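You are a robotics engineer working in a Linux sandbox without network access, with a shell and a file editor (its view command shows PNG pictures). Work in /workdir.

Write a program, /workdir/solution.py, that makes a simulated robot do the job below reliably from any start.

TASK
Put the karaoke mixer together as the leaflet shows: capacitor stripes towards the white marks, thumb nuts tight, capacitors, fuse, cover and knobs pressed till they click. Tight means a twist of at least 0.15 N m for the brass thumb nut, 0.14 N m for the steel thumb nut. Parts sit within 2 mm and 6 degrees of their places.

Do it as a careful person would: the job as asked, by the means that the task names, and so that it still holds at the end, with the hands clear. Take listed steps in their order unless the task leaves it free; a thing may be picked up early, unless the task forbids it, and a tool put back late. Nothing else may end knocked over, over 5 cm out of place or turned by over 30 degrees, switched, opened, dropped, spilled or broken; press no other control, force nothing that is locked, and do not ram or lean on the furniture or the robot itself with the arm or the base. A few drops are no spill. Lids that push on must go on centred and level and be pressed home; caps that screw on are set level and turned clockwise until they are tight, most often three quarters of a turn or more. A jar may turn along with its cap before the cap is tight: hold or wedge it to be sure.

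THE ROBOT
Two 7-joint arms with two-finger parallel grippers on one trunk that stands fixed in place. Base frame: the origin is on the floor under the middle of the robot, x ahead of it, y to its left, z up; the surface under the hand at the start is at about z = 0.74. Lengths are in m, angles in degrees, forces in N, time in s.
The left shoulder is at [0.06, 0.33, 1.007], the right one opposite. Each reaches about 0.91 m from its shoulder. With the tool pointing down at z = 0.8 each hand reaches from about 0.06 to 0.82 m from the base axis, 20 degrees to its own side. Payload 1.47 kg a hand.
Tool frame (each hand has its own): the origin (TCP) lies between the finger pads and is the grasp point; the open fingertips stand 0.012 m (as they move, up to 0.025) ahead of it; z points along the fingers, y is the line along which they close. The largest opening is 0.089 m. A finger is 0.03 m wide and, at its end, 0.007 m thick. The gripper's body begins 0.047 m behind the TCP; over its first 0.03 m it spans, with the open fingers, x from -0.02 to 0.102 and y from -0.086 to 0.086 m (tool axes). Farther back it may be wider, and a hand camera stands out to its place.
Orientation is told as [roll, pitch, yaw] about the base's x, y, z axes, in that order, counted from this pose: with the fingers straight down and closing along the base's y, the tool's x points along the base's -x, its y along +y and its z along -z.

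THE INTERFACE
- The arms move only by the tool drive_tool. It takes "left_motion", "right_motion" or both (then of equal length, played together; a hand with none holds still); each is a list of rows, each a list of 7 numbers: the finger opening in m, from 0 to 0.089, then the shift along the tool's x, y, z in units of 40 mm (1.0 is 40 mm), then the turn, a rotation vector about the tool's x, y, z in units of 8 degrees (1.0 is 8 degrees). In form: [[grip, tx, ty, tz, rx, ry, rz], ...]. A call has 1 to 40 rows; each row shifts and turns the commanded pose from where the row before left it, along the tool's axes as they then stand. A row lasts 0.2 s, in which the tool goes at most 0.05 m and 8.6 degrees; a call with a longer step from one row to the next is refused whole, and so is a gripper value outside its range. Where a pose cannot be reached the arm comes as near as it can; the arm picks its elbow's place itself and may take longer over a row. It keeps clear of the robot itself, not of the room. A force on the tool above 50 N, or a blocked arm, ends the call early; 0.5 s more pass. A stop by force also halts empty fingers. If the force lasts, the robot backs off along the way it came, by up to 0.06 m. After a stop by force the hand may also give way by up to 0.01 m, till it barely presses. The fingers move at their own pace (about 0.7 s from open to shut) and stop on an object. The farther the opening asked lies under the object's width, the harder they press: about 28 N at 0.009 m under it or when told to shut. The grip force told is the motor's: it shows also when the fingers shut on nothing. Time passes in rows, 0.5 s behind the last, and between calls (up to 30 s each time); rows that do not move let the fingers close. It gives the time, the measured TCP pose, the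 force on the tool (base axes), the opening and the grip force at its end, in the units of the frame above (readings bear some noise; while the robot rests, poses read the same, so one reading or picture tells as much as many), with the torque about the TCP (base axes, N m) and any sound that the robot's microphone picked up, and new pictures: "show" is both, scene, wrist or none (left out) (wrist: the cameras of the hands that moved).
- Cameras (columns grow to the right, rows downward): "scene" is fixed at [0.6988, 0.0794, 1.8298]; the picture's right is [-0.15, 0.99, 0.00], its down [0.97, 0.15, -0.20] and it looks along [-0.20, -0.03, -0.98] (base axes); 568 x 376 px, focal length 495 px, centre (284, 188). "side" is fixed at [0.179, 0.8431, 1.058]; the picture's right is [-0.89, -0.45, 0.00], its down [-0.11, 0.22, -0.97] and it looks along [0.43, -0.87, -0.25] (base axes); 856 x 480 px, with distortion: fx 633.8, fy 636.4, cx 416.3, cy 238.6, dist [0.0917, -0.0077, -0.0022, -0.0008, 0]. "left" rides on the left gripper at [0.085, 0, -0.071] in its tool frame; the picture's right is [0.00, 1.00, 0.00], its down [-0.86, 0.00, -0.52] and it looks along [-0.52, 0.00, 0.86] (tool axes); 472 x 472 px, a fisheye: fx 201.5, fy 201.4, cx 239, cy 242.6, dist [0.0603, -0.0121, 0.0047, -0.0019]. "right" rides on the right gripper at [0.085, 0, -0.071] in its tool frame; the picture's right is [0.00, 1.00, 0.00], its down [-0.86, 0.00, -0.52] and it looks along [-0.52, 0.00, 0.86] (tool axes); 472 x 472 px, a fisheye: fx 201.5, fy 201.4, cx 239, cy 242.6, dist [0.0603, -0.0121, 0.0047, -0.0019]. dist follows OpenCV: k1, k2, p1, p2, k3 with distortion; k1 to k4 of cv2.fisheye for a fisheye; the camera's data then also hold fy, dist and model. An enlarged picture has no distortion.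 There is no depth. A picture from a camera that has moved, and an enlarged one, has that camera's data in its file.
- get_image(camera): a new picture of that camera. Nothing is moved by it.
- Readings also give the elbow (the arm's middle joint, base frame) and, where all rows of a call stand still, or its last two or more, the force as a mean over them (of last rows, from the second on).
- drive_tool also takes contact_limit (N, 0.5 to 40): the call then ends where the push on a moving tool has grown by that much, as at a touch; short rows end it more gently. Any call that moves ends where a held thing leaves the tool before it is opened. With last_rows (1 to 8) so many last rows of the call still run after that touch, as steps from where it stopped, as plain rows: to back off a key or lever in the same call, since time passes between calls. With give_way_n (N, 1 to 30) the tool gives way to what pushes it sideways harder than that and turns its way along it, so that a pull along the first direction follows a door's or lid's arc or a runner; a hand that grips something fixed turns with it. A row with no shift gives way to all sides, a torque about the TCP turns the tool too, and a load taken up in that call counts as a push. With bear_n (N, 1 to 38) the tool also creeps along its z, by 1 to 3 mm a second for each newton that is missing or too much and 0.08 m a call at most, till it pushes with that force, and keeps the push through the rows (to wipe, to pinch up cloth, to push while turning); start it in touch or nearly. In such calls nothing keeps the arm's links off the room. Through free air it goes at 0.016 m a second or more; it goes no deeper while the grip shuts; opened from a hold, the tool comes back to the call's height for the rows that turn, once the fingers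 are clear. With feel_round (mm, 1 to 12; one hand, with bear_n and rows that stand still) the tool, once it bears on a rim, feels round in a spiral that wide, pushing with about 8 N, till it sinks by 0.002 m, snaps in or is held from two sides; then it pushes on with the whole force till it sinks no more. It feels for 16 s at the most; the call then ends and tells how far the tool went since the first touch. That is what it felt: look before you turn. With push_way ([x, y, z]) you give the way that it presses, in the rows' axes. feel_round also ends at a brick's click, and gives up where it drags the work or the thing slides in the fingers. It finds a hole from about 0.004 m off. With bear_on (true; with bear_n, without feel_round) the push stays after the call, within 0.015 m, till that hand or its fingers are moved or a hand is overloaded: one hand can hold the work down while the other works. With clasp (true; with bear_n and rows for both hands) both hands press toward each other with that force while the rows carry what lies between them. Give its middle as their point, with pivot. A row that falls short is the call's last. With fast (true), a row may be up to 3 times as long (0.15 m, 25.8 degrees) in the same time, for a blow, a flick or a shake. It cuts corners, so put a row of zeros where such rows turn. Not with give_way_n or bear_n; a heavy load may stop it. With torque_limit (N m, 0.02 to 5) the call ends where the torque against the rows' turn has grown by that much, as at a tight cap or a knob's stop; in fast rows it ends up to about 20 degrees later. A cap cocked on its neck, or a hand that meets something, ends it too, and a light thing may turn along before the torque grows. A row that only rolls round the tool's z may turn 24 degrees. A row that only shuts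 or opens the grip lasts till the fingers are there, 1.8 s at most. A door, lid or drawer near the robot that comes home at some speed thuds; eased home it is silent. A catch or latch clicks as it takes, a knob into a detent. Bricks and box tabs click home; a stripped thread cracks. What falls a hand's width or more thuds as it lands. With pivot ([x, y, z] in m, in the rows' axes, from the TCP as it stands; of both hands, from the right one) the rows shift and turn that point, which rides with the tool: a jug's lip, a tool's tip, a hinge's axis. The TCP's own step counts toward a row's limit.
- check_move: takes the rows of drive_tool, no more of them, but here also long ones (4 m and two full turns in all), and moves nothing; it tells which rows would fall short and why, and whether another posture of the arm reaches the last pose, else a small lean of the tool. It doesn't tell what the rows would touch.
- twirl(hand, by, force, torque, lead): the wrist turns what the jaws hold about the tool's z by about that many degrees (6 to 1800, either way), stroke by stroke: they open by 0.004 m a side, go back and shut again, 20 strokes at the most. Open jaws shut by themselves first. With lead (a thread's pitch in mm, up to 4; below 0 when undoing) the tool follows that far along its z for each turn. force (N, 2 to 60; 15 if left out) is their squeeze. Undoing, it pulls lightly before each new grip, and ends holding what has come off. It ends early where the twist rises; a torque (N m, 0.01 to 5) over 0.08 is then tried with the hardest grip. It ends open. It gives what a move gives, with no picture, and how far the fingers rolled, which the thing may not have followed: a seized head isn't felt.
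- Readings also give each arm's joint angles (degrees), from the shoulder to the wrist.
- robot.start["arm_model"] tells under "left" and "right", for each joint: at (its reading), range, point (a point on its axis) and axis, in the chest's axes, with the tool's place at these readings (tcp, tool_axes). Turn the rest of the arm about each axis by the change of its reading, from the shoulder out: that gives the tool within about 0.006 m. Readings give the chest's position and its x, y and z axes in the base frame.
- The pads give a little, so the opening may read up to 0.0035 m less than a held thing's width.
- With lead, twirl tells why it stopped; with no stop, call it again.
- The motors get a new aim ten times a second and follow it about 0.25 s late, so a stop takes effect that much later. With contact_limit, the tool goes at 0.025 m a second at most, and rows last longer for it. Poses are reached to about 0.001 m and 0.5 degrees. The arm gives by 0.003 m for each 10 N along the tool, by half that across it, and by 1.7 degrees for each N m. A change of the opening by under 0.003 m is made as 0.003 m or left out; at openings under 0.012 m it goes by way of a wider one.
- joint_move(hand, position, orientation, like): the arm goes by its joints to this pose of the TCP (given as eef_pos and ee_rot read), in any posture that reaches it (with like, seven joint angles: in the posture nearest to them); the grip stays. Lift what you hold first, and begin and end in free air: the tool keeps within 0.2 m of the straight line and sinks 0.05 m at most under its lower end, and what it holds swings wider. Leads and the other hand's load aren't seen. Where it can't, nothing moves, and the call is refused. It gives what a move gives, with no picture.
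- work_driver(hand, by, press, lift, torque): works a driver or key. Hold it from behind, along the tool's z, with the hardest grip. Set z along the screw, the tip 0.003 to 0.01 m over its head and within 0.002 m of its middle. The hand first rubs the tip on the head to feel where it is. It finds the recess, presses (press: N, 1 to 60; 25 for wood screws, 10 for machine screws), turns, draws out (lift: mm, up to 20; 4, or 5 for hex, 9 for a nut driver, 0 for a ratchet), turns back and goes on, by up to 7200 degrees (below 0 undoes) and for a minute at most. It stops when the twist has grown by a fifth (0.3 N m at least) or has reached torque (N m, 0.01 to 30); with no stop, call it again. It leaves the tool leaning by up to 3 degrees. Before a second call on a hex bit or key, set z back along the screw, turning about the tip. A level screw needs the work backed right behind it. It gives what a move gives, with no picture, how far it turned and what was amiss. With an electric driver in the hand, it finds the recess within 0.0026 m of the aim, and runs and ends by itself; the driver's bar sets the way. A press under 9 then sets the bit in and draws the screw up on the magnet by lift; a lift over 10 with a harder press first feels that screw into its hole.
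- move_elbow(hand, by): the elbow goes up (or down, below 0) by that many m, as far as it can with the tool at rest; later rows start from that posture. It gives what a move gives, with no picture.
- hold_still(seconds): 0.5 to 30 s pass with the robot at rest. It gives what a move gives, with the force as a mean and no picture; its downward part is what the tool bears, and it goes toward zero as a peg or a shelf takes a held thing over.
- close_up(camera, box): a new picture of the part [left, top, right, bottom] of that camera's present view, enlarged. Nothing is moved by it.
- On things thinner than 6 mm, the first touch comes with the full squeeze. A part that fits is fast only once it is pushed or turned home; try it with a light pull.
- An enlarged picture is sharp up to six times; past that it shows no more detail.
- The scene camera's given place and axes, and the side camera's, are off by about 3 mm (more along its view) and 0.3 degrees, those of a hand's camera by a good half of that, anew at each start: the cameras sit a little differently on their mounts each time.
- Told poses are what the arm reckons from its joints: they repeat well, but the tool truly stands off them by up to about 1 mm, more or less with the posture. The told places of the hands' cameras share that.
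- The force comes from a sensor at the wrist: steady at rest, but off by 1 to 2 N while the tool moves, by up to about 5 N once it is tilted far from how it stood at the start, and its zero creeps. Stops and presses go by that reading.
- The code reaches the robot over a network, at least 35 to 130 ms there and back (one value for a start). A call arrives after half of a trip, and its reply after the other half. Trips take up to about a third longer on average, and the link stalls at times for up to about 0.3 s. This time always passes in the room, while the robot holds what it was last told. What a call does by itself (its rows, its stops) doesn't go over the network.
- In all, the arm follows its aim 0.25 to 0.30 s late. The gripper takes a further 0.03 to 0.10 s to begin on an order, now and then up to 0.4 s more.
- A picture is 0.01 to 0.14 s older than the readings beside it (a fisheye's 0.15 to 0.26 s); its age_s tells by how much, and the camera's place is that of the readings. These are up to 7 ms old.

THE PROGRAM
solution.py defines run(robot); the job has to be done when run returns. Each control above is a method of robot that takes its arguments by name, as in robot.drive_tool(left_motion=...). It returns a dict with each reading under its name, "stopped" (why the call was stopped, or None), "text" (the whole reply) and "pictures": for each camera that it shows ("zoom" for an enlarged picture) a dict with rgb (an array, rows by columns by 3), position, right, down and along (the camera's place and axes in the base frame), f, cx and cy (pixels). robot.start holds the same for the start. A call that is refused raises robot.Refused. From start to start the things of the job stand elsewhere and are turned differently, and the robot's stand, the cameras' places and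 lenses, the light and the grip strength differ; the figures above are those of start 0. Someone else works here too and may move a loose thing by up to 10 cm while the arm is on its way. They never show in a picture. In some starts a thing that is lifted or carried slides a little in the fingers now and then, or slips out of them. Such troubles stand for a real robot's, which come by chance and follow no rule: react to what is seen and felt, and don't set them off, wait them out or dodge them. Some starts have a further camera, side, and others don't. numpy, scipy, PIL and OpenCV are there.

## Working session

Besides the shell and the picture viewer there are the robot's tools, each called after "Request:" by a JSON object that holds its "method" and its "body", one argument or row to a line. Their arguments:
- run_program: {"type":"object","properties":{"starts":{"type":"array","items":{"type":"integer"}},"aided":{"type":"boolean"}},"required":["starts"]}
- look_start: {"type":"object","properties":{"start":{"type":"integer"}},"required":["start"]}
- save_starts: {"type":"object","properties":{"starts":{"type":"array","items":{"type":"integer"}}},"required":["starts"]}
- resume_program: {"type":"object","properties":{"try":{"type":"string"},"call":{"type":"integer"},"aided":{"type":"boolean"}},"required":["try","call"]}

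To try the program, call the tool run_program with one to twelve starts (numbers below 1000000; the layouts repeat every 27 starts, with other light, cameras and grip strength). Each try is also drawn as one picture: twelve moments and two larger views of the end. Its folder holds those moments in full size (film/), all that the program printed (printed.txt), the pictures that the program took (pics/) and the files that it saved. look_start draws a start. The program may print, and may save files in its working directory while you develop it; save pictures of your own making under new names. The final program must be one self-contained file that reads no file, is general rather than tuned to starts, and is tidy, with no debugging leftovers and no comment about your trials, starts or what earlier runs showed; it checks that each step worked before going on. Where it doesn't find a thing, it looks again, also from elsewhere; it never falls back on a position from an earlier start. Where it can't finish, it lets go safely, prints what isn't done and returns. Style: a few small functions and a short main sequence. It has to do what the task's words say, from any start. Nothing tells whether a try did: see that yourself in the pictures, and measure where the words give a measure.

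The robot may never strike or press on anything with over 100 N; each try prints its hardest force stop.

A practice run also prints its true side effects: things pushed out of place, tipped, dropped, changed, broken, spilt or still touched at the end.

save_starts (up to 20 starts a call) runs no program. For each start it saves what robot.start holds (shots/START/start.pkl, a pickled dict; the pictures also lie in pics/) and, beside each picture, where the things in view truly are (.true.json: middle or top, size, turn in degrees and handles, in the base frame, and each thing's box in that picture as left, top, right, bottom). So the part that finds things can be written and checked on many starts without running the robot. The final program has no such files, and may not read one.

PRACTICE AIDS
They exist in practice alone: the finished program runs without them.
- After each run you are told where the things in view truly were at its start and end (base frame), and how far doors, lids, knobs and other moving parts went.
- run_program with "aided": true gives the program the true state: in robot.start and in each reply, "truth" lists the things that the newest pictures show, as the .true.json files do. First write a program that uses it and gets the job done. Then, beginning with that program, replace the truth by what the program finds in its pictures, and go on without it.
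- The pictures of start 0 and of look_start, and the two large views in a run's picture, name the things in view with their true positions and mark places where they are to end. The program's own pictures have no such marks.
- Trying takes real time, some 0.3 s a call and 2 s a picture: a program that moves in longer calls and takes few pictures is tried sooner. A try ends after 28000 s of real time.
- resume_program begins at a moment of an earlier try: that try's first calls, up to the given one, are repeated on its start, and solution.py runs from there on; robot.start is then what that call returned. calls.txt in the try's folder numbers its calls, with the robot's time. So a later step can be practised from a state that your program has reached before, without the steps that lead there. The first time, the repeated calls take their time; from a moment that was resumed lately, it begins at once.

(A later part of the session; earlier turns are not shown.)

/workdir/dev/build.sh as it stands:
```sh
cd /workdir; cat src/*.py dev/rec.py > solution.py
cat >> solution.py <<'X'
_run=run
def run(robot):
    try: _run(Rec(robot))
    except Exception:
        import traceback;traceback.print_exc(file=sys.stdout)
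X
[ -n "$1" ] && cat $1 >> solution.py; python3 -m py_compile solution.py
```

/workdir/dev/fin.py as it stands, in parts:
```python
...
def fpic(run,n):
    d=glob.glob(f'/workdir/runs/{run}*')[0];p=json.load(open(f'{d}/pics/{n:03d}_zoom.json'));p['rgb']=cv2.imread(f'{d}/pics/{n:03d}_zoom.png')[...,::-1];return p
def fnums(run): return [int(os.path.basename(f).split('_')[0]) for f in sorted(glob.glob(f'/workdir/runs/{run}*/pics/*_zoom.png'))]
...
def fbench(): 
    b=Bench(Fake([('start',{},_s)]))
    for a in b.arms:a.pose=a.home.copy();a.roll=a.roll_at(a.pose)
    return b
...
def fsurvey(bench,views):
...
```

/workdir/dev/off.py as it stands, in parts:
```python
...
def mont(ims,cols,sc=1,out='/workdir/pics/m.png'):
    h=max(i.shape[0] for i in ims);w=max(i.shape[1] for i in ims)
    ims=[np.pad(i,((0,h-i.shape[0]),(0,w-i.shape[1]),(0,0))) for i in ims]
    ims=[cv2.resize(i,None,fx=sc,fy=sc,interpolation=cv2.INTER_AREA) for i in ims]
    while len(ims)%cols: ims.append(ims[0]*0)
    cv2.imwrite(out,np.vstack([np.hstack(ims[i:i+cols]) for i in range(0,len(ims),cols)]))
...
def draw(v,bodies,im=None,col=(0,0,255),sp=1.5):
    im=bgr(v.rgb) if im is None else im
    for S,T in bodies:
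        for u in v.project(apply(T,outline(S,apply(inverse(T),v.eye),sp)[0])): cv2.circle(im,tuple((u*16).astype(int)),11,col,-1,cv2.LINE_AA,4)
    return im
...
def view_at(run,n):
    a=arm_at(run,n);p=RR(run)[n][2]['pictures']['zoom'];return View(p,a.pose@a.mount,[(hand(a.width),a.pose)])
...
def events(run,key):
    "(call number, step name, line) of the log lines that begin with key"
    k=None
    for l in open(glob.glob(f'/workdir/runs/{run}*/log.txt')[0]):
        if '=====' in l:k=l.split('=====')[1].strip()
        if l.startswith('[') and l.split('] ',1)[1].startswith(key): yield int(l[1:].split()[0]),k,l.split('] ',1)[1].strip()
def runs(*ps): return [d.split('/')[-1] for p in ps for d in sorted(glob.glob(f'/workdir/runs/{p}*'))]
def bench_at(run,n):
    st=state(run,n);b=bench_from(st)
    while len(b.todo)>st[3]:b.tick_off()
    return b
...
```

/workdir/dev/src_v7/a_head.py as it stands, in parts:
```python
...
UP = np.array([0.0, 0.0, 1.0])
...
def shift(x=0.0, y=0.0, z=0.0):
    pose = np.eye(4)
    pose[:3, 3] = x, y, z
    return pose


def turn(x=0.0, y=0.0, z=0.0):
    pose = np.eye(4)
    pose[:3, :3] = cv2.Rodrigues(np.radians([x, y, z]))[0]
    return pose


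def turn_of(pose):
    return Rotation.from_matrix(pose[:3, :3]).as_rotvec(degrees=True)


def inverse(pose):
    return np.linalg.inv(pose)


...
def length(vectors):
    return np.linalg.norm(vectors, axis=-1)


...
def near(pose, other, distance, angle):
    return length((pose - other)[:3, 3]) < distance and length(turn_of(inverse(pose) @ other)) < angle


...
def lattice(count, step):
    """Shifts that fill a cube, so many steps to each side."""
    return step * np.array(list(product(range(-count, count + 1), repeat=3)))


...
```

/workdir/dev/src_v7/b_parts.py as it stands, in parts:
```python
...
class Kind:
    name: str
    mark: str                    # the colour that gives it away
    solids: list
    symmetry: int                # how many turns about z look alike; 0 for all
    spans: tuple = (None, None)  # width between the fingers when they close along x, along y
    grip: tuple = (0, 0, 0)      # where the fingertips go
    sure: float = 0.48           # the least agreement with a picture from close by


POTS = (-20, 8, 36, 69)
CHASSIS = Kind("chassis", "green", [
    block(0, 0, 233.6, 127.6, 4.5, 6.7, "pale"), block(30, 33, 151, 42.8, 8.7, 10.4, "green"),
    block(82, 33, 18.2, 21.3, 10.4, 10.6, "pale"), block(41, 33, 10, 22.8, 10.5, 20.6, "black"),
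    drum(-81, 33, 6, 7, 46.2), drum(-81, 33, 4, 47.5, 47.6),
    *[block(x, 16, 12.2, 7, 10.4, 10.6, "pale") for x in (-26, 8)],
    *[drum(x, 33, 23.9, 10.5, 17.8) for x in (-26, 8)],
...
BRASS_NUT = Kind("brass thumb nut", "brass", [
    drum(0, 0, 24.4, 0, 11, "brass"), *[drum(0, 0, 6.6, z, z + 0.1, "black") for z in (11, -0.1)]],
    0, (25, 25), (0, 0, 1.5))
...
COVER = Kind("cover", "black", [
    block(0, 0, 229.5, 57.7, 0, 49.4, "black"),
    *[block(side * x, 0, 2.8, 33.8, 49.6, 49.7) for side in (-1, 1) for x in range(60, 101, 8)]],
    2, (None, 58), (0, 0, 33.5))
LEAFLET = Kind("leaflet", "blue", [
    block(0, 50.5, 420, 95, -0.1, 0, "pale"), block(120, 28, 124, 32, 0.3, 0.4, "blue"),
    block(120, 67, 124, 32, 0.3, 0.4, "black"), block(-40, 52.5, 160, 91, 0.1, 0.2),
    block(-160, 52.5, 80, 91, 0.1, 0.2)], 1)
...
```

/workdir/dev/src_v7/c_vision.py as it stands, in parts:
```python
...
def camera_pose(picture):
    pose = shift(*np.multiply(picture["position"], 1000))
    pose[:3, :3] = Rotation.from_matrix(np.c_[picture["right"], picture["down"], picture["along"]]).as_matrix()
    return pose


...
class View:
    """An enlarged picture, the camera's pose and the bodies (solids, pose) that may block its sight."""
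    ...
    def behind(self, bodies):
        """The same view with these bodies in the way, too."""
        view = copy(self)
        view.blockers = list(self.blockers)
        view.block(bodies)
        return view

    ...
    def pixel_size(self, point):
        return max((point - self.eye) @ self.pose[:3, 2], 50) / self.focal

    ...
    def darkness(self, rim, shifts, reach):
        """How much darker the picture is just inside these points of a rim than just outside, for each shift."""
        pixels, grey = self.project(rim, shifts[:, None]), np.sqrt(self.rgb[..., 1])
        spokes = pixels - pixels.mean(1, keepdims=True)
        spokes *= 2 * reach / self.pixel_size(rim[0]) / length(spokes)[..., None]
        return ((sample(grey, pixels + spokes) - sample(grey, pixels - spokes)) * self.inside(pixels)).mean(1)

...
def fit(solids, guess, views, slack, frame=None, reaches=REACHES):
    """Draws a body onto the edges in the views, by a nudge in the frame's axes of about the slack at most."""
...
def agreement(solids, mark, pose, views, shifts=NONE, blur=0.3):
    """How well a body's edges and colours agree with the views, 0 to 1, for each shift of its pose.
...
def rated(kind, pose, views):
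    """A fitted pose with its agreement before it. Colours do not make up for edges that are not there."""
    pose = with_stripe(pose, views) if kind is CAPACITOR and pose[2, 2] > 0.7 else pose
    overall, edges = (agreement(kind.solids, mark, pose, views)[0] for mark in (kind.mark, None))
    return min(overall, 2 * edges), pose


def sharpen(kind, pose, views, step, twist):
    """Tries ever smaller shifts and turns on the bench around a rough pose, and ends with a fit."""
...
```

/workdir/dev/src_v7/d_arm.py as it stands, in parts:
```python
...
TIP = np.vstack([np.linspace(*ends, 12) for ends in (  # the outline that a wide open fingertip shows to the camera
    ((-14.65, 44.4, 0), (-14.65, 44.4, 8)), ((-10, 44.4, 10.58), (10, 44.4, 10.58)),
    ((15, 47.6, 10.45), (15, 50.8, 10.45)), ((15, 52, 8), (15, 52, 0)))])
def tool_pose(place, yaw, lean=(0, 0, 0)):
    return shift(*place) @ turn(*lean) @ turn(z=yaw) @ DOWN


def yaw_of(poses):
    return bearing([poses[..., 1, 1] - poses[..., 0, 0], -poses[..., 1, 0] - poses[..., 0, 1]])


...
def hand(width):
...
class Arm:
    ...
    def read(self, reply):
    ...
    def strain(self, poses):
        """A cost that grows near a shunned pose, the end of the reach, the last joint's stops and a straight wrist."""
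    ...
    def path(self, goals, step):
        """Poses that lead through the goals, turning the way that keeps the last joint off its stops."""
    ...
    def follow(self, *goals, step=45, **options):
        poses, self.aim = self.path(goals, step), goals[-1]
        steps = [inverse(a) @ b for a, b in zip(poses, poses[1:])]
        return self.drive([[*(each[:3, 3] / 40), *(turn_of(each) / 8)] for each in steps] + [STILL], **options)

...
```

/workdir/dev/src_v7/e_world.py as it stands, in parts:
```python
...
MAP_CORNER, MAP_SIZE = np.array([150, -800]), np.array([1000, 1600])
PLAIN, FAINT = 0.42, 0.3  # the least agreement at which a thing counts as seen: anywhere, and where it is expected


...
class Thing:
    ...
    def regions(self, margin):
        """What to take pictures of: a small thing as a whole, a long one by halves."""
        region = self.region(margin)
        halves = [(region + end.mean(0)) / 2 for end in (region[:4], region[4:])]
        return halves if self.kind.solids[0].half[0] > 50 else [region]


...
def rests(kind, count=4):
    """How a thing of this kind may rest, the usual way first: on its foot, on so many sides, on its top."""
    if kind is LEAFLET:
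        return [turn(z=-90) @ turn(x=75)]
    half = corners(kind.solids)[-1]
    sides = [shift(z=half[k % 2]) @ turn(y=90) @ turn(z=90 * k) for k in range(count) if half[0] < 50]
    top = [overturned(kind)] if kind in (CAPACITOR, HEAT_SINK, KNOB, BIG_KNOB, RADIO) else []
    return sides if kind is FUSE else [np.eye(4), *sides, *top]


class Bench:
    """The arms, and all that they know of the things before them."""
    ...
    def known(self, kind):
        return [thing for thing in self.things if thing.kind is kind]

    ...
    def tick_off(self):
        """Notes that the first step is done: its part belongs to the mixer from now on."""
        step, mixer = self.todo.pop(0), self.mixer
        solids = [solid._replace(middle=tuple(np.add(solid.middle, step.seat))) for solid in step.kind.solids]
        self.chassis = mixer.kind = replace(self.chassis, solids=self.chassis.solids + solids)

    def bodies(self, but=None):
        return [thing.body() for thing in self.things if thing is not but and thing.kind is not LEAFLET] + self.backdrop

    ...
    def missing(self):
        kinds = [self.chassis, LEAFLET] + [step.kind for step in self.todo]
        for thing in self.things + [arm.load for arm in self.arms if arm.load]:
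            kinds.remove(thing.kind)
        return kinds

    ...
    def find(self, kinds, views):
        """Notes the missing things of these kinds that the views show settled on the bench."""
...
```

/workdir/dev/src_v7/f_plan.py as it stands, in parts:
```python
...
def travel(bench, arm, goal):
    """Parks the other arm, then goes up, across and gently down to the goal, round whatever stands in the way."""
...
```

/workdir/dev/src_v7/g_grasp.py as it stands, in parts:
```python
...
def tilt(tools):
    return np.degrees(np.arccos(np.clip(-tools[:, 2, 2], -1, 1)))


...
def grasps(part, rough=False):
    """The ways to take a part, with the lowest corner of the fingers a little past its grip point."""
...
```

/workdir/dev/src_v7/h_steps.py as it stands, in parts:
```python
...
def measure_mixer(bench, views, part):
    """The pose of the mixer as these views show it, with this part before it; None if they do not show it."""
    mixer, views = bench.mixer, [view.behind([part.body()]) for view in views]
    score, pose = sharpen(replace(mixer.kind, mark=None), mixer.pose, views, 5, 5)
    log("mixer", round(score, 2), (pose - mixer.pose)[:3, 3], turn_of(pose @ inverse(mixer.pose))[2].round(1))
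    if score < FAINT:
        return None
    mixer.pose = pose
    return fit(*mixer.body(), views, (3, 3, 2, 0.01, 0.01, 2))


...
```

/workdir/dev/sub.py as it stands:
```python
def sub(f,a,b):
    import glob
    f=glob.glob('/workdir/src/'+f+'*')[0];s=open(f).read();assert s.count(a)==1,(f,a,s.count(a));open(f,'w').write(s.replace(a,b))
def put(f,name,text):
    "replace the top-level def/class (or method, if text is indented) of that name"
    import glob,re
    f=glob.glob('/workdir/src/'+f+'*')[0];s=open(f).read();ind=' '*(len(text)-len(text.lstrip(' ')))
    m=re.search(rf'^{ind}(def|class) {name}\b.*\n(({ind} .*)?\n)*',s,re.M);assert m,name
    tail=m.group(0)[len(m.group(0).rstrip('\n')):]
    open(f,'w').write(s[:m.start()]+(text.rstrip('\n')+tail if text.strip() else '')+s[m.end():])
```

View /workdir/pics/m.png

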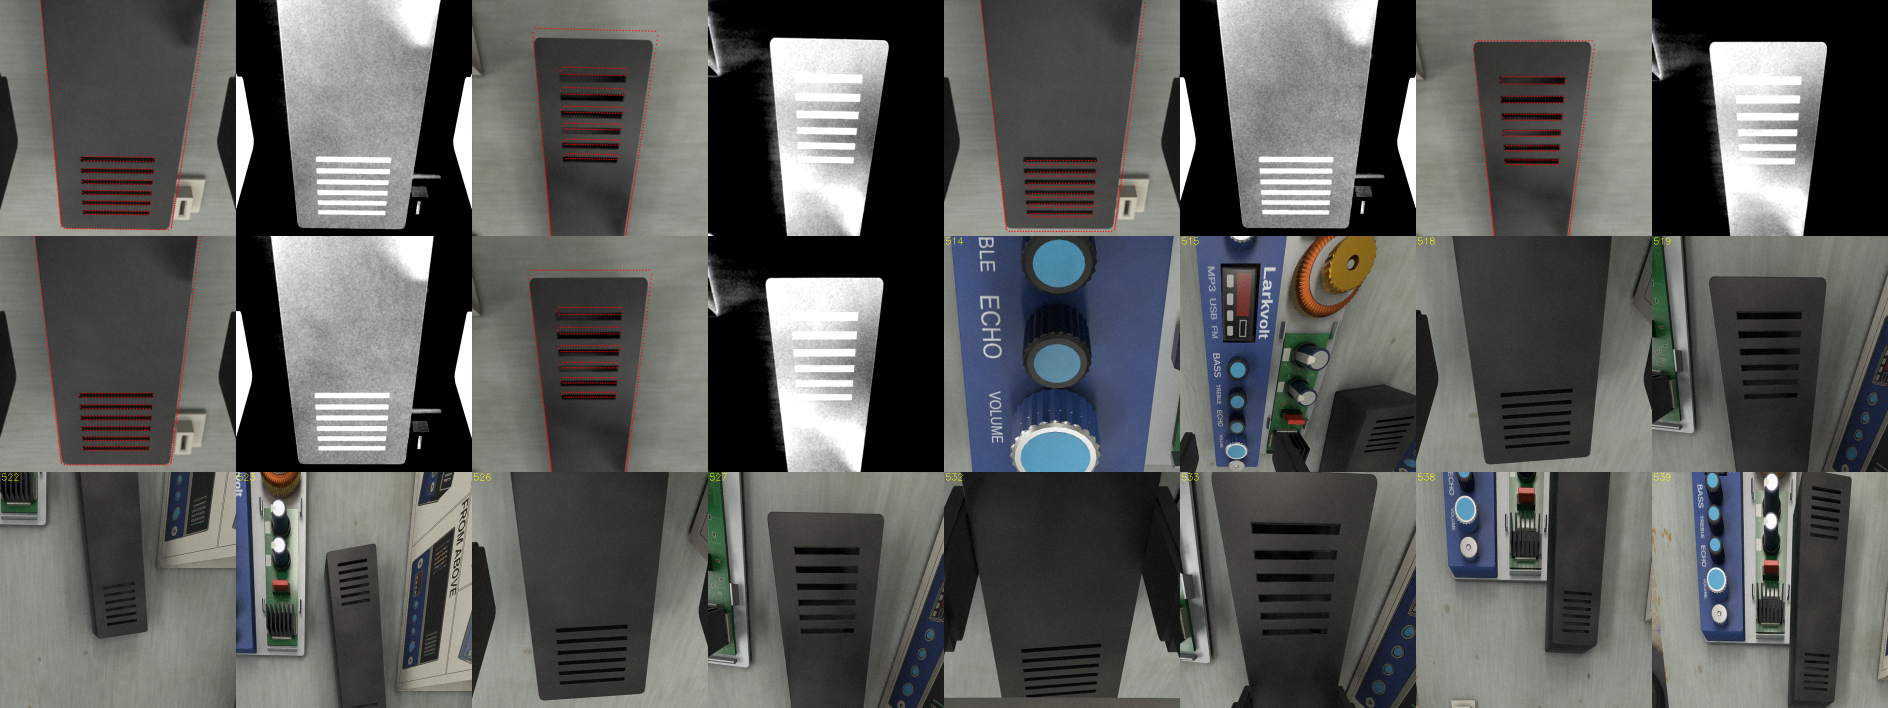

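```bash
cd /workdir && grep -H 'inspect cover 0.[45][0-6]' runs/02[5-9]*/log.txt runs/03*/log.txt | cut -c1-120; grep calibrated runs/032_start231/log.txt; cat >> dev/fin.py <<'X'
def fcal(run):
    N=fnums(run);out=[]
    for k,name in enumerate(('left','right')):
        d=glob.glob(f'/workdir/runs/{run}*')[0]
        sights=[(tip,View(fpic(run,n),MOUNT0,[])) for n,tip in zip(N[4*k:4*k+4],[TIP*(1,-1,1),TIP]*2)];error=0*UP
        for step in (1, 0.5, 0.25, 0.1):
            shifts = error + lattice(10, step)
            error = shifts[sum(view.darkness(tip, shifts, step) for tip, view in sights).argmax()]
        out.append(error)
    return out
def cview(run,n,err):
    p=fpic(run,n);P=camera_pose(p)@inverse(MOUNT0);return View(p,P@shift(*-err)@MOUNT0,[(hand(75),P)])
X
cat > /tmp/c.py <<'X'
exec(open('/workdir/dev/fin.py').read())
run='031_start231';N=fnums(run);E=fcal(run);print(E)
VERBOSE=1
b=fbench();vs=fsurvey(b,[cview(run,n,E[i>5]) for i,n in enumerate(N[8:20])]);print([k.name for k in b.missing()])
c0=b.known(COVER)[0]
b.things=[t for t in b.things if t.kind in(CHASSIS,LEAFLET)]
while len(b.todo)>1:b.tick_off()
b.find([COVER],[cview(run,n,E[1]).behind(b.bodies()) for n in (568,569,572,573,576,577)])
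c1=b.known(COVER)[0];ims=[]
for n in(518,526,564,581,624):
    c=c0 if n<540 else c1
    vs=[cview(run,k,E[1]).behind(b.bodies(c1)) for k in(n,n+1)]
    s,p=sharpen(COVER,c.pose,vs,3,5);print(n,s,(p-c.pose)[:3,3],agreement(COVER.solids,'black',p,vs),agreement(COVER.solids,None,p,vs),[agreement(COVER.solids,None,p,vs,blur=bl) for bl in (.6,1,2)])
    q=fit(COVER.solids,p,vs,(3,3,3,2,2,2));print('   free',(q-p)[:3,3],turn_of(q@inverse(p)),agreement(COVER.solids,None,q,vs), vs[0].pixel_size(p[:3,3]),vs[1].pixel_size(p[:3,3]))
    for v in vs: ims+=[draw(v,[(COVER.solids,p)])]
mont(ims[:8],4,1)
X
python3 /tmp/c.py | grep -v found
```

```text
runs/025_start206/log.txt:[465 1049] inspect cover 0.46 [ 4.3 -3.7  0. ] -1.8
runs/027_start111/log.txt:[1013 2242] inspect cover 0.55 [-2.  -1.1 -0. ] -0.2
runs/032_start231/log.txt:[463 1042] inspect cover 0.43 [-0.2  1.1 -0. ] 0.5
runs/032_start231/log.txt:[471 1050] inspect cover 0.44 [ 0.2  0.2 -0. ] 0.0
runs/032_start231/log.txt:[479 1059] inspect cover 0.51 [-0.1  0.4 -0. ] -0.0
[8 5] calibrated left [ 1.7  0.8 -2.5] [3.31, 5.58, 7.34, 7.88]
[16 11] calibrated right [0.9 2.4 0.8] [4.32, 2.85, 5.17, 4.67]
[array([ 1.95,  1.1 , -2.15]), array([1.35, 1.65, 1.1 ])]
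[]
518 0.6344422156183576 [ 0.1   0.37 -0.  ] [0.63] [0.38] [array([0.48]), array([0.62]), array([0.68])]
   free [-0.06 -0.56 -0.93] [-0.32  0.14  0.02] [0.71] 0.24888096808782714 0.516035213759056
526 0.46803745003633723 [ 0.19  0.5  -0.  ] [0.56] [0.23] [array([0.36]), array([0.55]), array([0.66])]
   free [-0.05 -0.56 -1.18] [-0.31  0.15  0.04] [0.71] 0.2489128625353018 0.5098601906242846
564 0.6097797082566873 [ 0.15  0.92 -0.  ] [0.61] [0.37] [array([0.46]), array([0.6]), array([0.67])]
   free [-0.63 -0.07 -1.07] [-0.14  0.38  0.03] [0.68] 0.2432746154154695 0.5100578527331939
581 0.6436713628344761 [ 0.5   1.23 -0.  ] [0.64] [0.42] [array([0.51]), array([0.63]), array([0.7])]
   free [-0.61 -0.11 -1.02] [-0.17  0.38  0.03] [0.69] 0.2467187951905328 0.51026688538867
624 0.6728629425244453 [ 0.13  1.05 -0.  ] [0.67] [0.46] [array([0.53]), array([0.64]), array([0.69])]
   free [-0.56 -0.13 -0.92] [-0.16  0.38  0.02] [0.68] 0.24491442462590393 0.5111113425666198
```

View /workdir/pics/m.png

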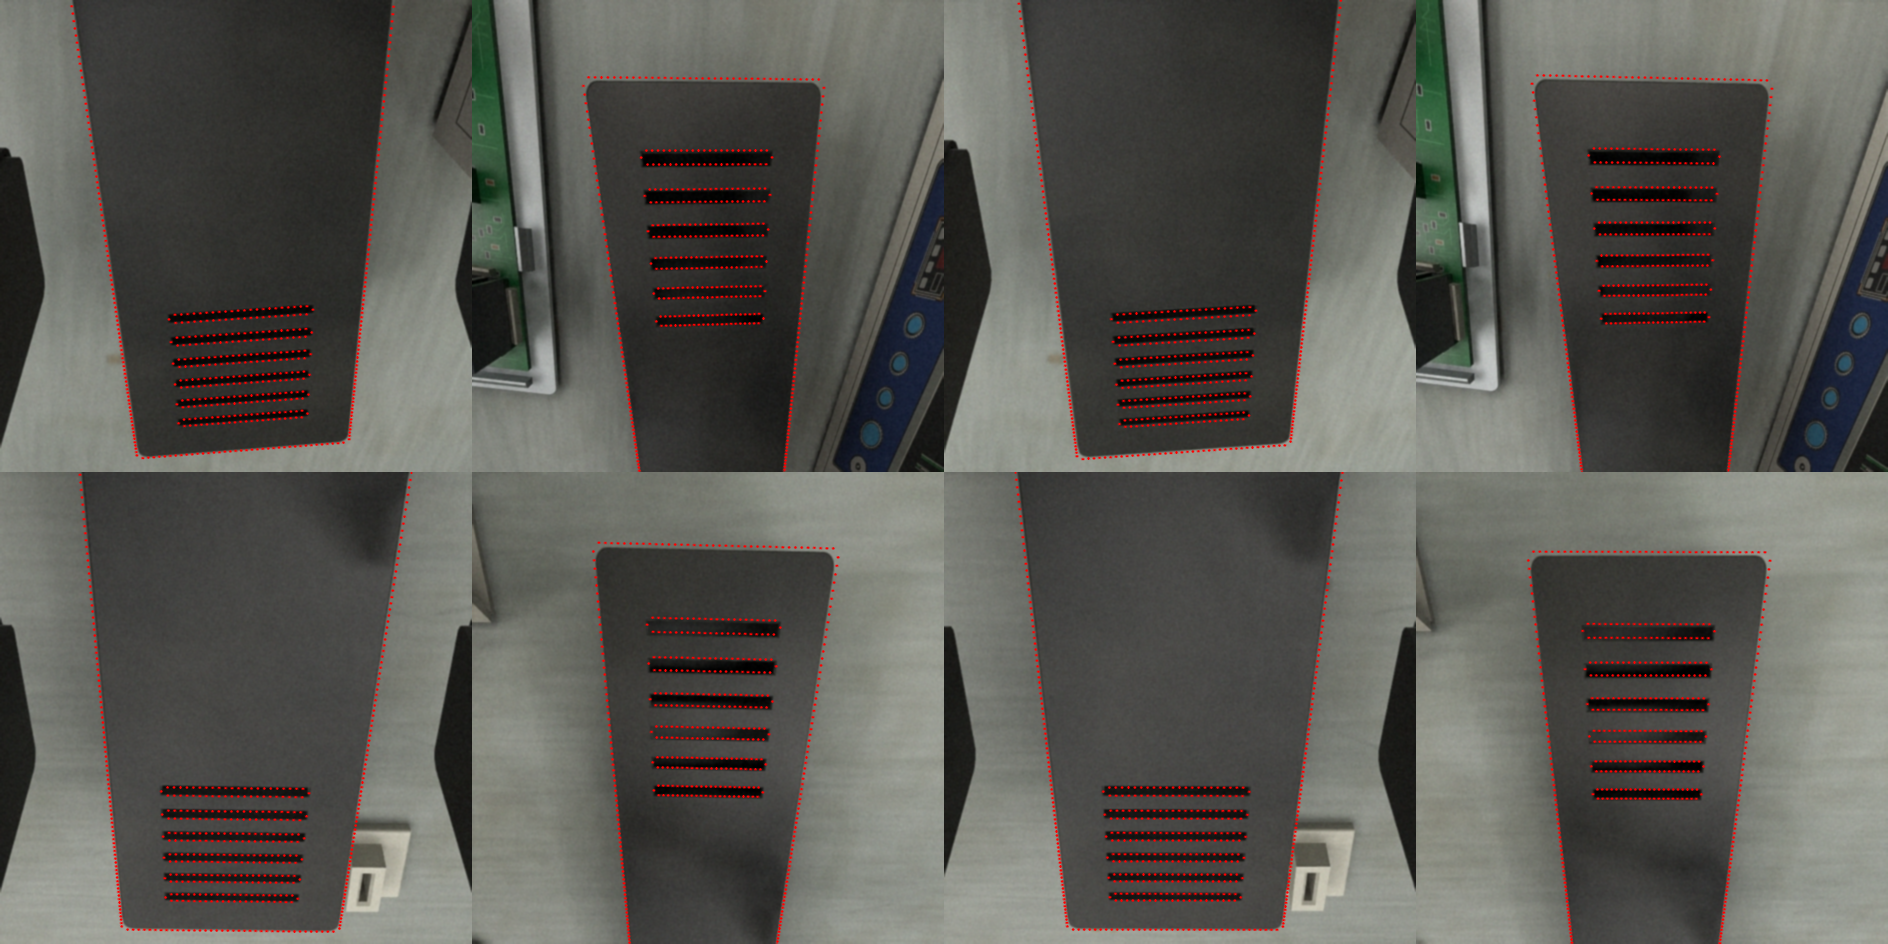

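```bash
cd /workdir && cat > /tmp/e.py <<'X'
exec(open('/workdir/dev/off.py').read())
D=defaultdict(list)
for run in runs('025','026','027','028','029','030','032'):
    for n,k,l in events(run,'inspect'):
        m=re.match(r'inspect (.*?) (-?[\d.]+) \[',l);D['I '+m[1]].append((float(m[2]),run[:3]+run[-3:],n))
    for n,k,l in events(run,'mixer'):
        D['M'].append((float(l.split()[1]),run[:3]+run[-3:],n,k))
    for n,k,l in events(run,'CHECK'):
        D['C '+k].append((float(l.split()[-1]),run[:3]+run[-3:],n))
for k in sorted(D):
    v=sorted(D[k]);print(k,len(v),[x[0] for x in v[:14]],np.median([x[0] for x in v]))
print(sorted(D['M'])[:25])
P=[]
for run in runs('02','03'):
    for n,k,l in events(run,'plan'):P.append((float(l.split()[2]),run[:3]+run[-3:],k))
print(sorted(P)[-20:])
X
python3 /tmp/e.py
```

```text
C black knob 103 [0.42, 0.42, 0.46, 0.53, 0.6, 0.63, 0.64, 0.67, 0.69, 0.7, 0.7, 0.71, 0.71, 0.71] 0.79
C brass thumb nut 46 [0.61, 0.66, 0.68, 0.68, 0.68, 0.68, 0.68, 0.69, 0.69, 0.69, 0.69, 0.69, 0.69, 0.69] 0.71
C capacitor 89 [0.66, 0.68, 0.69, 0.69, 0.69, 0.69, 0.69, 0.69, 0.69, 0.69, 0.69, 0.7, 0.7, 0.7] 0.72
C clamp disc 48 [0.46, 0.51, 0.52, 0.53, 0.54, 0.54, 0.56, 0.56, 0.57, 0.57, 0.58, 0.58, 0.58, 0.58] 0.625
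C cover 27 [0.68, 0.72, 0.72, 0.72, 0.73, 0.73, 0.73, 0.73, 0.73, 0.74, 0.75, 0.75, 0.76, 0.76] 0.76
C face plate 39 [0.7, 0.74, 0.75, 0.76, 0.76, 0.77, 0.78, 0.78, 0.78, 0.78, 0.78, 0.78, 0.79, 0.79] 0.8
C fuse 43 [0.51, 0.56, 0.57, 0.58, 0.58, 0.58, 0.58, 0.58, 0.58, 0.58, 0.58, 0.58, 0.59, 0.59] 0.6
C heat sink 40 [0.69, 0.7, 0.72, 0.72, 0.72, 0.73, 0.73, 0.73, 0.73, 0.73, 0.73, 0.74, 0.74, 0.74] 0.76
C radio module 36 [0.57, 0.58, 0.58, 0.58, 0.59, 0.59, 0.61, 0.61, 0.62, 0.62, 0.63, 0.64, 0.65, 0.65] 0.675
C silver knob 36 [0.41, 0.56, 0.58, 0.58, 0.6, 0.6, 0.6, 0.6, 0.61, 0.62, 0.62, 0.62, 0.63, 0.63] 0.665
C steel thumb nut 74 [0.35, 0.38, 0.38, 0.39, 0.39, 0.4, 0.4, 0.41, 0.42, 0.42, 0.42, 0.43, 0.43, 0.43] 0.51
C tone board 39 [0.72, 0.72, 0.73, 0.73, 0.73, 0.74, 0.74, 0.74, 0.74, 0.74, 0.75, 0.75, 0.75, 0.75] 0.76
C transformer 48 [0.43, 0.58, 0.6, 0.6, 0.62, 0.62, 0.62, 0.62, 0.63, 0.64, 0.64, 0.64, 0.64, 0.65] 0.67
I black knob 147 [0.14, 0.16, 0.32, 0.36, 0.38, 0.38, 0.46, 0.46, 0.47, 0.48, 0.55, 0.57, 0.61, 0.61] 0.79
I brass thumb nut 83 [0.56, 0.61, 0.63, 0.64, 0.65, 0.65, 0.65, 0.66, 0.67, 0.67, 0.69, 0.7, 0.71, 0.71] 0.77
I capacitor 163 [-0.1, 0.0, 0.05, 0.23, 0.26, 0.28, 0.28, 0.29, 0.38, 0.38, 0.48, 0.5, 0.51, 0.59] 0.8
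I chassis 10 [0.52, 0.53, 0.63, 0.64, 0.64, 0.64, 0.64, 0.65, 0.65, 0.66] 0.64
I clamp disc 65 [0.07, 0.32, 0.55, 0.68, 0.69, 0.71, 0.72, 0.73, 0.73, 0.75, 0.75, 0.75, 0.75, 0.76] 0.86
I cover 43 [0.43, 0.44, 0.46, 0.51, 0.55, 0.57, 0.58, 0.58, 0.58, 0.59, 0.59, 0.59, 0.59, 0.61] 0.65
I face plate 71 [0.23, 0.43, 0.44, 0.62, 0.66, 0.7, 0.72, 0.73, 0.74, 0.76, 0.76, 0.77, 0.77, 0.78] 0.84
I fuse 95 [0.27, 0.59, 0.8, 0.8, 0.81, 0.81, 0.82, 0.83, 0.83, 0.84, 0.84, 0.84, 0.84, 0.85] 0.9
I heat sink 83 [-0.03, 0.01, 0.06, 0.09, 0.12, 0.15, 0.18, 0.21, 0.26, 0.27, 0.29, 0.29, 0.29, 0.31] 0.77
I radio module 49 [0.32, 0.51, 0.57, 0.57, 0.62, 0.63, 0.64, 0.67, 0.67, 0.68, 0.69, 0.7, 0.71, 0.72] 0.84
I silver knob 56 [0.26, 0.32, 0.48, 0.61, 0.62, 0.69, 0.71, 0.71, 0.71, 0.72, 0.72, 0.72, 0.73, 0.73] 0.745
I steel thumb nut 163 [0.0, 0.26, 0.26, 0.27, 0.29, 0.29, 0.3, 0.31, 0.31, 0.33, 0.33, 0.35, 0.35, 0.37] 0.75
I tone board 76 [0.09, 0.11, 0.71, 0.72, 0.74, 0.74, 0.74, 0.74, 0.74, 0.74, 0.74, 0.75, 0.75, 0.75] 0.78
I transformer 77 [0.05, 0.06, 0.26, 0.26, 0.27, 0.49, 0.56, 0.6, 0.62, 0.66, 0.66, 0.67, 0.67, 0.69] 0.72
M 1377 [0.31, 0.32, 0.34, 0.34, 0.35, 0.35, 0.35, 0.35, 0.36, 0.36, 0.36, 0.37, 0.37, 0.37] 0.49
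[(0.31, '032231', 272, 'radio module'), (0.32, '027111', 747, 'face plate'), (0.34, '025208', 187, 'fuse'), (0.34, '030120', 320, 'radio module'), (0.35, '025208', 309, 'steel thumb nut'), (0.35, '027111', 1059, 'cover'), (0.35, '028112', 662, 'face plate'), (0.35, '032231', 147, 'capacitor'), (0.36, '028109', 279, 'fuse'), (0.36, '029224', 199, 'fuse'), (0.36, '030120', 312, 'radio module'), (0.37, '025211', 199, 'capacitor'), (0.37, '027110', 230, 'fuse'), (0.37, '027111', 873, 'steel thumb nut'), (0.37, '027111', 1253, 'cover'), (0.37, '027119', 243, 'fuse'), (0.37, '032231', 220, 'heat sink'), (0.38, '025198', 522, 'silver knob'), (0.38, '025211', 328, 'radio module'), (0.38, '025211', 494, 'black knob'), (0.38, '027111', 186, 'brass thumb nut'), (0.38, '027111', 735, 'face plate'), (0.38, '027111', 967, 'black knob'), (0.38, '027111', 1091, 'cover'), (0.38, '028112', 675, 'steel thumb nut')]Traceback (most recent call last):
  File "/tmp/e.py", line 15, in <module>
    for n,k,l in events(run,'plan'):P.append((float(l.split()[2]),run[:3]+run[-3:],k))
                 ~~~~~~^^^^^^^^^^^^
  File "<string>", line 84, in events
IndexError: list index out of range
```

```bash
cd /workdir && cat > /tmp/e.py <<'X'
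exec(open('/workdir/dev/off.py').read())
P=[]
for run in runs('025','026','027','028','029','030','032'):
    for n,k,l in events(run,'plan'):P.append((float(l.split()[2]),run[:3]+run[-3:],k))
print(sorted(P)[-20:])
rng=np.random.default_rng(0);T=[];F=[]
for run in ('032_start231','029_start224','029_start217','032_start237','025_start208'):
    if not os.path.exists(f'runs/{run}/rec.pkl'):continue
    for n,k,l in list(events(run,'mixer'))[::3]:
        b=bench_at(run,n);v=view_at(run,n);K=replace(b.chassis,mark=None);P=[t for t in b.things if t.kind.name=='chassis'][0].pose
        s,p=sharpen(K,P,[v],5,5);T.append([float(l.split()[1])]+[agreement(K.solids,None,p,[v],blur=x)[0] for x in(.3,1.15,2)])
        for d in(25,70):
            a=rng.uniform(0,6.3);s,q=sharpen(K,shift(d*np.cos(a),d*np.sin(a))@P@turn(z=rng.uniform(-5,5)),[v],5,5)
            if not near(p,q,3,3):F.append([agreement(K.solids,None,q,[v],blur=x)[0] for x in(.3,1.15,2)])
print(len(T),np.sort(T,0)[:8].T,np.median(T,0));print(len(F),np.sort(F,0)[-10:].T,np.median(F,0))
X
time python3 /tmp/e.py
```

```text
[(69.9, '030127', 'clamp disc'), (81.5, '029226', 'steel thumb nut'), (83.3, '025210', 'brass thumb nut'), (84.2, '030129', 'brass thumb nut'), (85.5, '032237', 'brass thumb nut'), (88.3, '029226', 'steel thumb nut'), (90.2, '030130', 'capacitor'), (91.2, '028115', 'heat sink'), (91.6, '030129', 'brass thumb nut'), (91.7, '028115', 'heat sink'), (94.3, '030124', 'capacitor'), (95.0, '027115', 'capacitor'), (95.4, '030124', 'capacitor'), (95.9, '025210', 'brass thumb nut'), (95.9, '028115', 'heat sink'), (96.0, '027115', 'capacitor'), (96.9, '028115', 'heat sink'), (97.9, '027115', 'capacitor'), (98.9, '027115', 'capacitor'), (99.6, '032237', 'brass thumb nut')]
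60 [[0.35 0.37 0.38 0.38 0.41 0.41 0.42 0.43]
 [0.1  0.13 0.13 0.18 0.19 0.36 0.36 0.37]
 [0.13 0.15 0.16 0.2  0.21 0.46 0.47 0.47]
 [0.15 0.18 0.19 0.21 0.21 0.54 0.57 0.57]] [0.48 0.47 0.57 0.66]
120 [[0.21 0.22 0.22 0.23 0.23 0.24 0.24 0.25 0.26 0.26]
 [0.27 0.27 0.28 0.28 0.28 0.29 0.29 0.29 0.3  0.38]
 [0.31 0.31 0.32 0.33 0.33 0.33 0.34 0.34 0.36 0.44]] [0.11 0.14 0.18]
real	0m15.773s
user	0m27.387s
sys	0m0.684s
```

```bash
cd /workdir && cat > /tmp/s.py <<'X'
exec(open('/workdir/dev/sub.py').read())
sub('b','''    sure: float = 0.48           # the least agreement with a picture from close by
''','''    sure: float = 0.48           # the least agreement with a picture from close by

    @property
    def long(self):
        return self.solids[0].half[0] > 50
''')
sub('c','''    overall, edges = (agreement(kind.solids, mark, pose, views)[0] for mark in (kind.mark, None))''',
'''    blur = 1.2 if kind.long else 0.3
    overall, edges = (agreement(kind.solids, mark, pose, views, blur=blur)[0] for mark in (kind.mark, None))''')
sub('e','halves if self.kind.solids[0].half[0] > 50 else','halves if self.kind.long else')
sub('e','for k in range(count) if half[0] < 50]','for k in range(count) if not kind.long]')
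sub('e','''PLAIN, FAINT = 0.42, 0.3  # the least agreement at which a thing counts as seen: anywhere, and where it is expected
''','''PLAIN = 0.42     # the least agreement at which a thing counts as seen anywhere
OUTLINED = 0.36  # the same for the mixer, by its edges alone
FAINT = 0.3      # the same for a part at its seat
''')
sub('h','''    if score < FAINT:
        return None''','''    if score < OUTLINED:
        return None''')
X
python3 /tmp/s.py; cat > dev/reach.py <<'X'
def run(robot):
    b=Bench(robot);a=b.arms[0]
    def stretch(p):
        axis=p[:3,2];way=p[:3,3]-247*axis-a.shoulder
        return np.hypot(length(np.cross(way,axis))-76,way@axis)
    travel(b,a,a.home)
    for yaw,lean in ((135,(-45.25,-45.25,0)),(150,(-28,-48.5,0))):
        travel(b,a,tool_pose((860,175,800),yaw,lean))
        for x in range(900,950,5):
            g=tool_pose((x-15,180,790),yaw,lean);a.follow(g,step=10)
            print(x,stretch(g).round(1),(a.pose-g)[:3,3].round(1),length(turn_of(inverse(g)@a.pose)).round(1),np.round(a.joints))
X
sh dev/build.sh dev/reach.py
```

```text
(no output)
```

Request:
{"method": "run_program", "body": {
  "starts": [21]
}}

```text
start 21: the program crashed; ended at 4 s after 2 calls; force stops 0; side effects: none; picture: runs/033_start21/film.png
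truly, at the start (base frame, m): mixer chassis middle [0.686, -0.136, 0.764], turned -91.0 degrees; ring transformer middle [0.709, 0.067, 0.752], turned 178.0 degrees; clamp disc middle [0.725, 0.235, 0.743], turned -115.0 degrees; black heat sink middle [0.708, -0.356, 0.758], turned 1.0 degrees; brown tone board middle [0.584, 0.172, 0.754], turned -93.0 degrees; radio module middle [0.581, -0.14, 0.748], turned -66.0 degrees; blue face plate middle [0.804, -0.012, 0.753], turned -88.0 degrees; brass thumb nut middle [0.905, 0.166, 0.745], turned 14.0 degrees; blue capacitor middle [0.635, -0.355, 0.756], turned -165.0 degrees; blue capacitor middle [0.875, -0.384, 0.756], turned 72.0 degrees; red fuse middle [0.749, -0.402, 0.743], turned 19.0 degrees; steel thumb nut middle [0.754, 0.142, 0.745], turned -61.0 degrees; steel thumb nut middle [0.733, 0.297, 0.745], turned -1.0 degrees; black knob middle [0.636, -0.29, 0.748], turned -109.0 degrees; black knob middle [0.567, -0.355, 0.748], turned -85.0 degrees; black knob middle [0.716, -0.294, 0.748], turned 122.0 degrees
truly, at the end (base frame, m): mixer chassis middle [0.686, -0.136, 0.764], turned -91.0 degrees; ring transformer middle [0.709, 0.067, 0.752], turned 178.0 degrees; clamp disc middle [0.725, 0.235, 0.743], turned -115.0 degrees; black heat sink middle [0.708, -0.356, 0.758], turned 1.0 degrees; brown tone board middle [0.584, 0.172, 0.754], turned -93.0 degrees; radio module middle [0.581, -0.14, 0.748], turned -66.0 degrees; blue face plate middle [0.804, -0.012, 0.753], turned -88.0 degrees; brass thumb nut middle [0.905, 0.166, 0.745], turned 14.0 degrees; blue capacitor middle [0.635, -0.355, 0.756], turned -165.0 degrees; blue capacitor middle [0.875, -0.384, 0.756], turned 72.0 degrees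; red fuse middle [0.749, -0.402, 0.743], turned 19.0 degrees; steel thumb nut middle [0.754, 0.142, 0.745], turned -61.0 degrees; steel thumb nut middle [0.733, 0.297, 0.745], turned -1.0 degrees; black knob middle [0.636, -0.29, 0.748], turned -109.0 degrees; black knob middle [0.567, -0.355, 0.748], turned -85.0 degrees; black knob middle [0.716, -0.294, 0.748], turned 122.0 degrees
Traceback (most recent call last):
  File "solution.py", line 1538, in run
    travel(b,a,tool_pose((860,175,800),yaw,lean))
    ~~~~~~^^^^^^^^^^^^^^^^^^^^^^^^^^^^^^^^^^^^^^^
  File "solution.py", line 962, in travel
    travel(bench, other, other.home)
    ~~~~~~^^^^^^^^^^^^^^^^^^^^^^^^^^
  File "solution.py", line 964, in travel
    arm.raise_elbow()
    ~~~~~~~~~~~~~~~^^
  File "solution.py", line 669, in raise_elbow
    log("elbow", REC.last[self.name + "_joint angles"], self.elbow)
                 ^^^
NameError: name 'REC' is not defined. Did you mean: 'Rec'?
```

```bash
cd /workdir && sed -i 's/^def run(/def _run(/' dev/reach.py && sh dev/build.sh dev/reach.py
```

```text
(no output)
```

Request:
{"method": "run_program", "body": {
  "starts": [21],
  "aided": true
}}

```text
start 21: the program ran to its end; ended at 41 s after 27 calls; force stops 0; side effects: none; picture: runs/034_start21/film.png
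truly, at the start (base frame, m): mixer chassis middle [0.686, -0.136, 0.764], turned -91.0 degrees; ring transformer middle [0.709, 0.067, 0.752], turned 178.0 degrees; clamp disc middle [0.725, 0.235, 0.743], turned -115.0 degrees; black heat sink middle [0.708, -0.356, 0.758], turned 1.0 degrees; brown tone board middle [0.584, 0.172, 0.754], turned -93.0 degrees; radio module middle [0.581, -0.14, 0.748], turned -66.0 degrees; blue face plate middle [0.804, -0.012, 0.753], turned -88.0 degrees; brass thumb nut middle [0.905, 0.166, 0.745], turned 14.0 degrees; blue capacitor middle [0.635, -0.355, 0.756], turned -165.0 degrees; blue capacitor middle [0.875, -0.384, 0.756], turned 72.0 degrees; red fuse middle [0.749, -0.402, 0.743], turned 19.0 degrees; steel thumb nut middle [0.754, 0.142, 0.745], turned -61.0 degrees; steel thumb nut middle [0.733, 0.297, 0.745], turned -1.0 degrees; black knob middle [0.636, -0.29, 0.748], turned -109.0 degrees; black knob middle [0.567, -0.355, 0.748], turned -85.0 degrees; black knob middle [0.716, -0.294, 0.748], turned 122.0 degrees
truly, at the end (base frame, m): mixer chassis middle [0.686, -0.136, 0.764], turned -91.0 degrees; ring transformer middle [0.709, 0.067, 0.752], turned 178.0 degrees; clamp disc middle [0.725, 0.235, 0.743], turned -115.0 degrees; black heat sink middle [0.708, -0.356, 0.758], turned 1.0 degrees; brown tone board middle [0.584, 0.172, 0.754], turned -93.0 degrees; radio module middle [0.581, -0.14, 0.748], turned -66.0 degrees; blue face plate middle [0.804, -0.012, 0.753], turned -88.0 degrees; brass thumb nut middle [0.905, 0.166, 0.745], turned 14.0 degrees; blue capacitor middle [0.635, -0.355, 0.756], turned -165.0 degrees; blue capacitor middle [0.875, -0.384, 0.756], turned 72.0 degrees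; red fuse middle [0.749, -0.402, 0.743], turned 19.0 degrees; steel thumb nut middle [0.754, 0.142, 0.745], turned -61.0 degrees; steel thumb nut middle [0.733, 0.297, 0.745], turned -1.0 degrees; black knob middle [0.636, -0.29, 0.748], turned -109.0 degrees; black knob middle [0.567, -0.355, 0.748], turned -85.0 degrees; black knob middle [0.716, -0.294, 0.748], turned 122.0 degrees
```

```bash
cd /workdir && ls runs/034_start21; cat runs/034_start21/printed.txt runs/034_start21/log.txt | cut -c1-150; cat dev/rec.py
```

```text
calls.txt
film
film.png
log.txt
pics
printed.txt
rec.pkl
solution.py
[2 4]    > move_elbow right hand out of reach, approached as far as the arm can: row 1
[2 4] elbow [43.9, -14.8, -35.2, 121.8, -9.0, 70.7, -167.5] [  56.9 -374.9 1300.9]
[4 7]    > move_elbow left hand out of reach, approached as far as the arm can: row 1
[4 7] elbow [0.0, -22.5, -13.6, 141.2, -6.0, 60.9, -144.9] [  -5.  342. 1297.]
900 624.2 [-0.4  0.2 -0.1] 0.4 [   2.   74.    6.   49.   85.   33. -110.]
905 629.1 [0.9 0.9 0.5] 0.3 [   3.   76.    5.   44.   83.   34. -107.]
910 634.0 [-1.1 -0.9 -0.3] 0.4 [   3.   78.    4.   41.   81.   34. -104.]
915 638.9 [ 0.3  0.2 -0.4] 0.3 [   4.   81.    3.   36.   80.   35. -101.]
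920 643.8 [-0.3 -0.1  1. ] 0.3 [  4.  84.   2.  31.  79.  36. -98.]
925 648.7 [-0.4  1.  -0.3] 0.4 [ -4.  94.  49.  22.  17.  30. -81.]
[12 22]    > drive_tool left hand out of reach, approached as far as the arm can: row 1 (row 1: the arm is stretched; short by 0.006 m
930 653.6 [-5.6  0.6 -0.8] 0.3 [ -3.  94.  48.  22.  17.  30. -81.]
[13 22]    > drive_tool left hand out of reach, approached as far as the arm can: row 1 (row 1: the arm is stretched; short by 0.005 m
935 658.5 [-10.3   1.6   0.3] 0.4 [ -5.  94.  53.  25.  11.  29. -80.]
[14 23]    > drive_tool left hand out of reach, approached as far as the arm can: row 1 (row 1: the arm is stretched; short by 0.008 m
940 663.4 [-15.2   1.4   0.3] 0.3 [ -5.  94.  53.  23.  11.  29. -80.]
[15 24]    > drive_tool left hand out of reach, approached as far as the arm can: row 1 (row 1: the arm is stretched; short by 0.007 m
945 668.3 [-20.6   0.8  -0.3] 0.4 [ -5.  95.  54.  23.  11.  30. -80.]
900 612.6 [-0.7  0.  -0.2] 0.4 [-10.  76.  37.  62.   8.  -1. -53.]
905 617.5 [0.4 0.9 0.5] 0.2 [-10.  77.  37.  59.   8.   1. -54.]
910 622.3 [ 0.1 -0.8  0.1] 0.4 [ -8.  78.  36.  55.   8.   4. -53.]
915 627.2 [0.  0.1 0.5] 0.2 [ -7.  80.  36.  52.   8.   4. -53.]
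920 632.1 [-0.1 -0.4 -0.4] 0.2 [ -6.  81.  36.  49.   7.   6. -52.]
925 636.9 [-0.3  0.7 -0.8] 0.3 [ -5.  83.  35.  45.   7.   8. -52.]
930 641.8 [ 0.3 -0.3  0.3] 0.3 [ -3.  85.  34.  40.   7.  11. -51.]
935 646.7 [ 0.5  0.  -0.3] 0.3 [ -0.  88.  33.  31.   7.  14. -50.]
940 651.5 [-3.3  0.4  0.8] 0.3 [  2.  91.  29.  24.  14.  18. -53.]
[27 41]    > drive_tool left hand out of reach, approached as far as the arm can: row 1 (row 1: the arm is stretched; short by 0.011 m
945 656.4 [-8.3  0.4  0.5] 0.4 [  3.  92.  29.  22.  14.  19. -53.]
import pickle,sys,time
np.set_printoptions(precision=1,suppress=True,linewidth=170,legacy='1.25')
class Rec:
    def __init__(s,robot):
        global REC
        REC=s;s.r=robot;s.start=robot.start;s.Refused=robot.Refused;s.f=open('rec.pkl','wb');s.n=0;s.t=robot.start.get('time_s',0);s.truth=robot.start.get('truth');s.last=robot.start
        pickle.dump(('start',{},dict(robot.start)),s.f)
    def __getattr__(s,name):
        if name.startswith('__'): raise AttributeError(name)
        def call(**k):
            r=getattr(s.r,name)(**k);s.n+=1;s.t=r.get('time_s',s.t);s.last=r
            if r.get('truth'):s.truth=r['truth']
            pickle.dump((name,k,dict(r)),s.f);s.f.flush()
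            ls=[l[:110] for l in r['text'].split('\n') if not l.startswith(('time','left_','right_','chest','left joints','right joints','stops so far')) and 'changed by as much' not in l and 'mean' not in l]
            if ls and name not in('close_up','get_image'): log('   >',name,'|'.join(ls))
            return r
        return call
def log(*a): print(f'[{REC.n} {REC.t:.0f}]',*a)
sys.stdout=open('log.txt','w',buffering=1)
def save(b):
    pickle.dump(([(t.kind.name,t.pose) for t in b.things],b.clutter,[a.mount for a in b.arms],len(b.todo),[a.opening for a in b.arms]),open(f'state{REC.n:04d}.pkl','wb'));return ''
```

```bash
cd /workdir && cat > /tmp/f.py <<'X'
exec(open('/workdir/dev/fin.py').read())
b=fbench();a=b.arms[0]
for y in(166,100,240,330):
  for d in (855,861,865,870,875):
    x=60+np.sqrt(d*d-(y-330)**2);out=[]
    for offs in((0,),(0,7.5),(0,5,10)):
        best=[]
        for o in offs:
            p=Thing(BRASS_NUT,shift(x,y,740)@turn(z=o));P=np.array([p.pose@g.approach for g in grasps(p,True)]);s=a.strain(P);best.append((s.min().round(),yaw_of(P[s.argmin()]).round(),tilt(P)[s.argmin()].round()))
        out.append(np.array(min(best)))
    print(y,d,*out)
X
python3 /tmp/f.py
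```

```text
166 855 [  6. 135.  64.] [   6. -158.   64.] [   6. -160.   60.]
166 861 [  31. -165.   56.] [ 30. 142.  56.] [  20. -160.   64.]
166 865 [  55. -165.   60.] [ 54. 142.  60.] [  48. -160.   64.]
166 870 [  90. -165.   64.] [ 88. 142.  64.] [  84. -160.   64.]
166 875 [117. 180.  64.] [116. 158.  64.] [ 113. -160.   60.]
100 855 [   6. -165.   60.] [   6. -165.   60.] [   6. -165.   60.]
100 861 [  22. -165.   64.] [  22. -165.   64.] [  22. -165.   64.]
100 865 [  48. -165.   64.] [  48. -165.   64.] [  48. -165.   64.]
100 870 [  84. -165.   64.] [  84. -165.   64.] [  84. -165.   64.]
100 875 [ 113. -165.   60.] [ 113. -165.   60.] [ 113. -165.   60.]
240 855 [   9. -165.   48.] [   6. -158.   56.] [   6. -155.   60.]
240 861 [ 44. 150.  56.] [ 19. 142.  64.] [  19. -155.   64.]
240 865 [ 61. 150.  56.] [ 48. 142.  64.] [  48. -155.   64.]
240 870 [ 93. 150.  60.] [ 84. 142.  64.] [  84. -155.   64.]
240 875 [119. 165.  64.] [112. 142.  64.] [ 113. -155.   60.]
330 855 [  6. 150.  56.] [  6. 150.  56.] [  6. 150.  56.]
330 861 [ 23. 150.  60.] [ 23. 150.  60.] [ 23. 150.  60.]
330 865 [  48. -150.   64.] [  48. -150.   64.] [  48. -150.   64.]
330 870 [  84. -150.   64.] [  84. -150.   64.] [  84. -150.   64.]
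330 875 [ 114. -150.   60.] [ 114. -150.   60.] [ 114. -150.   60.]
```

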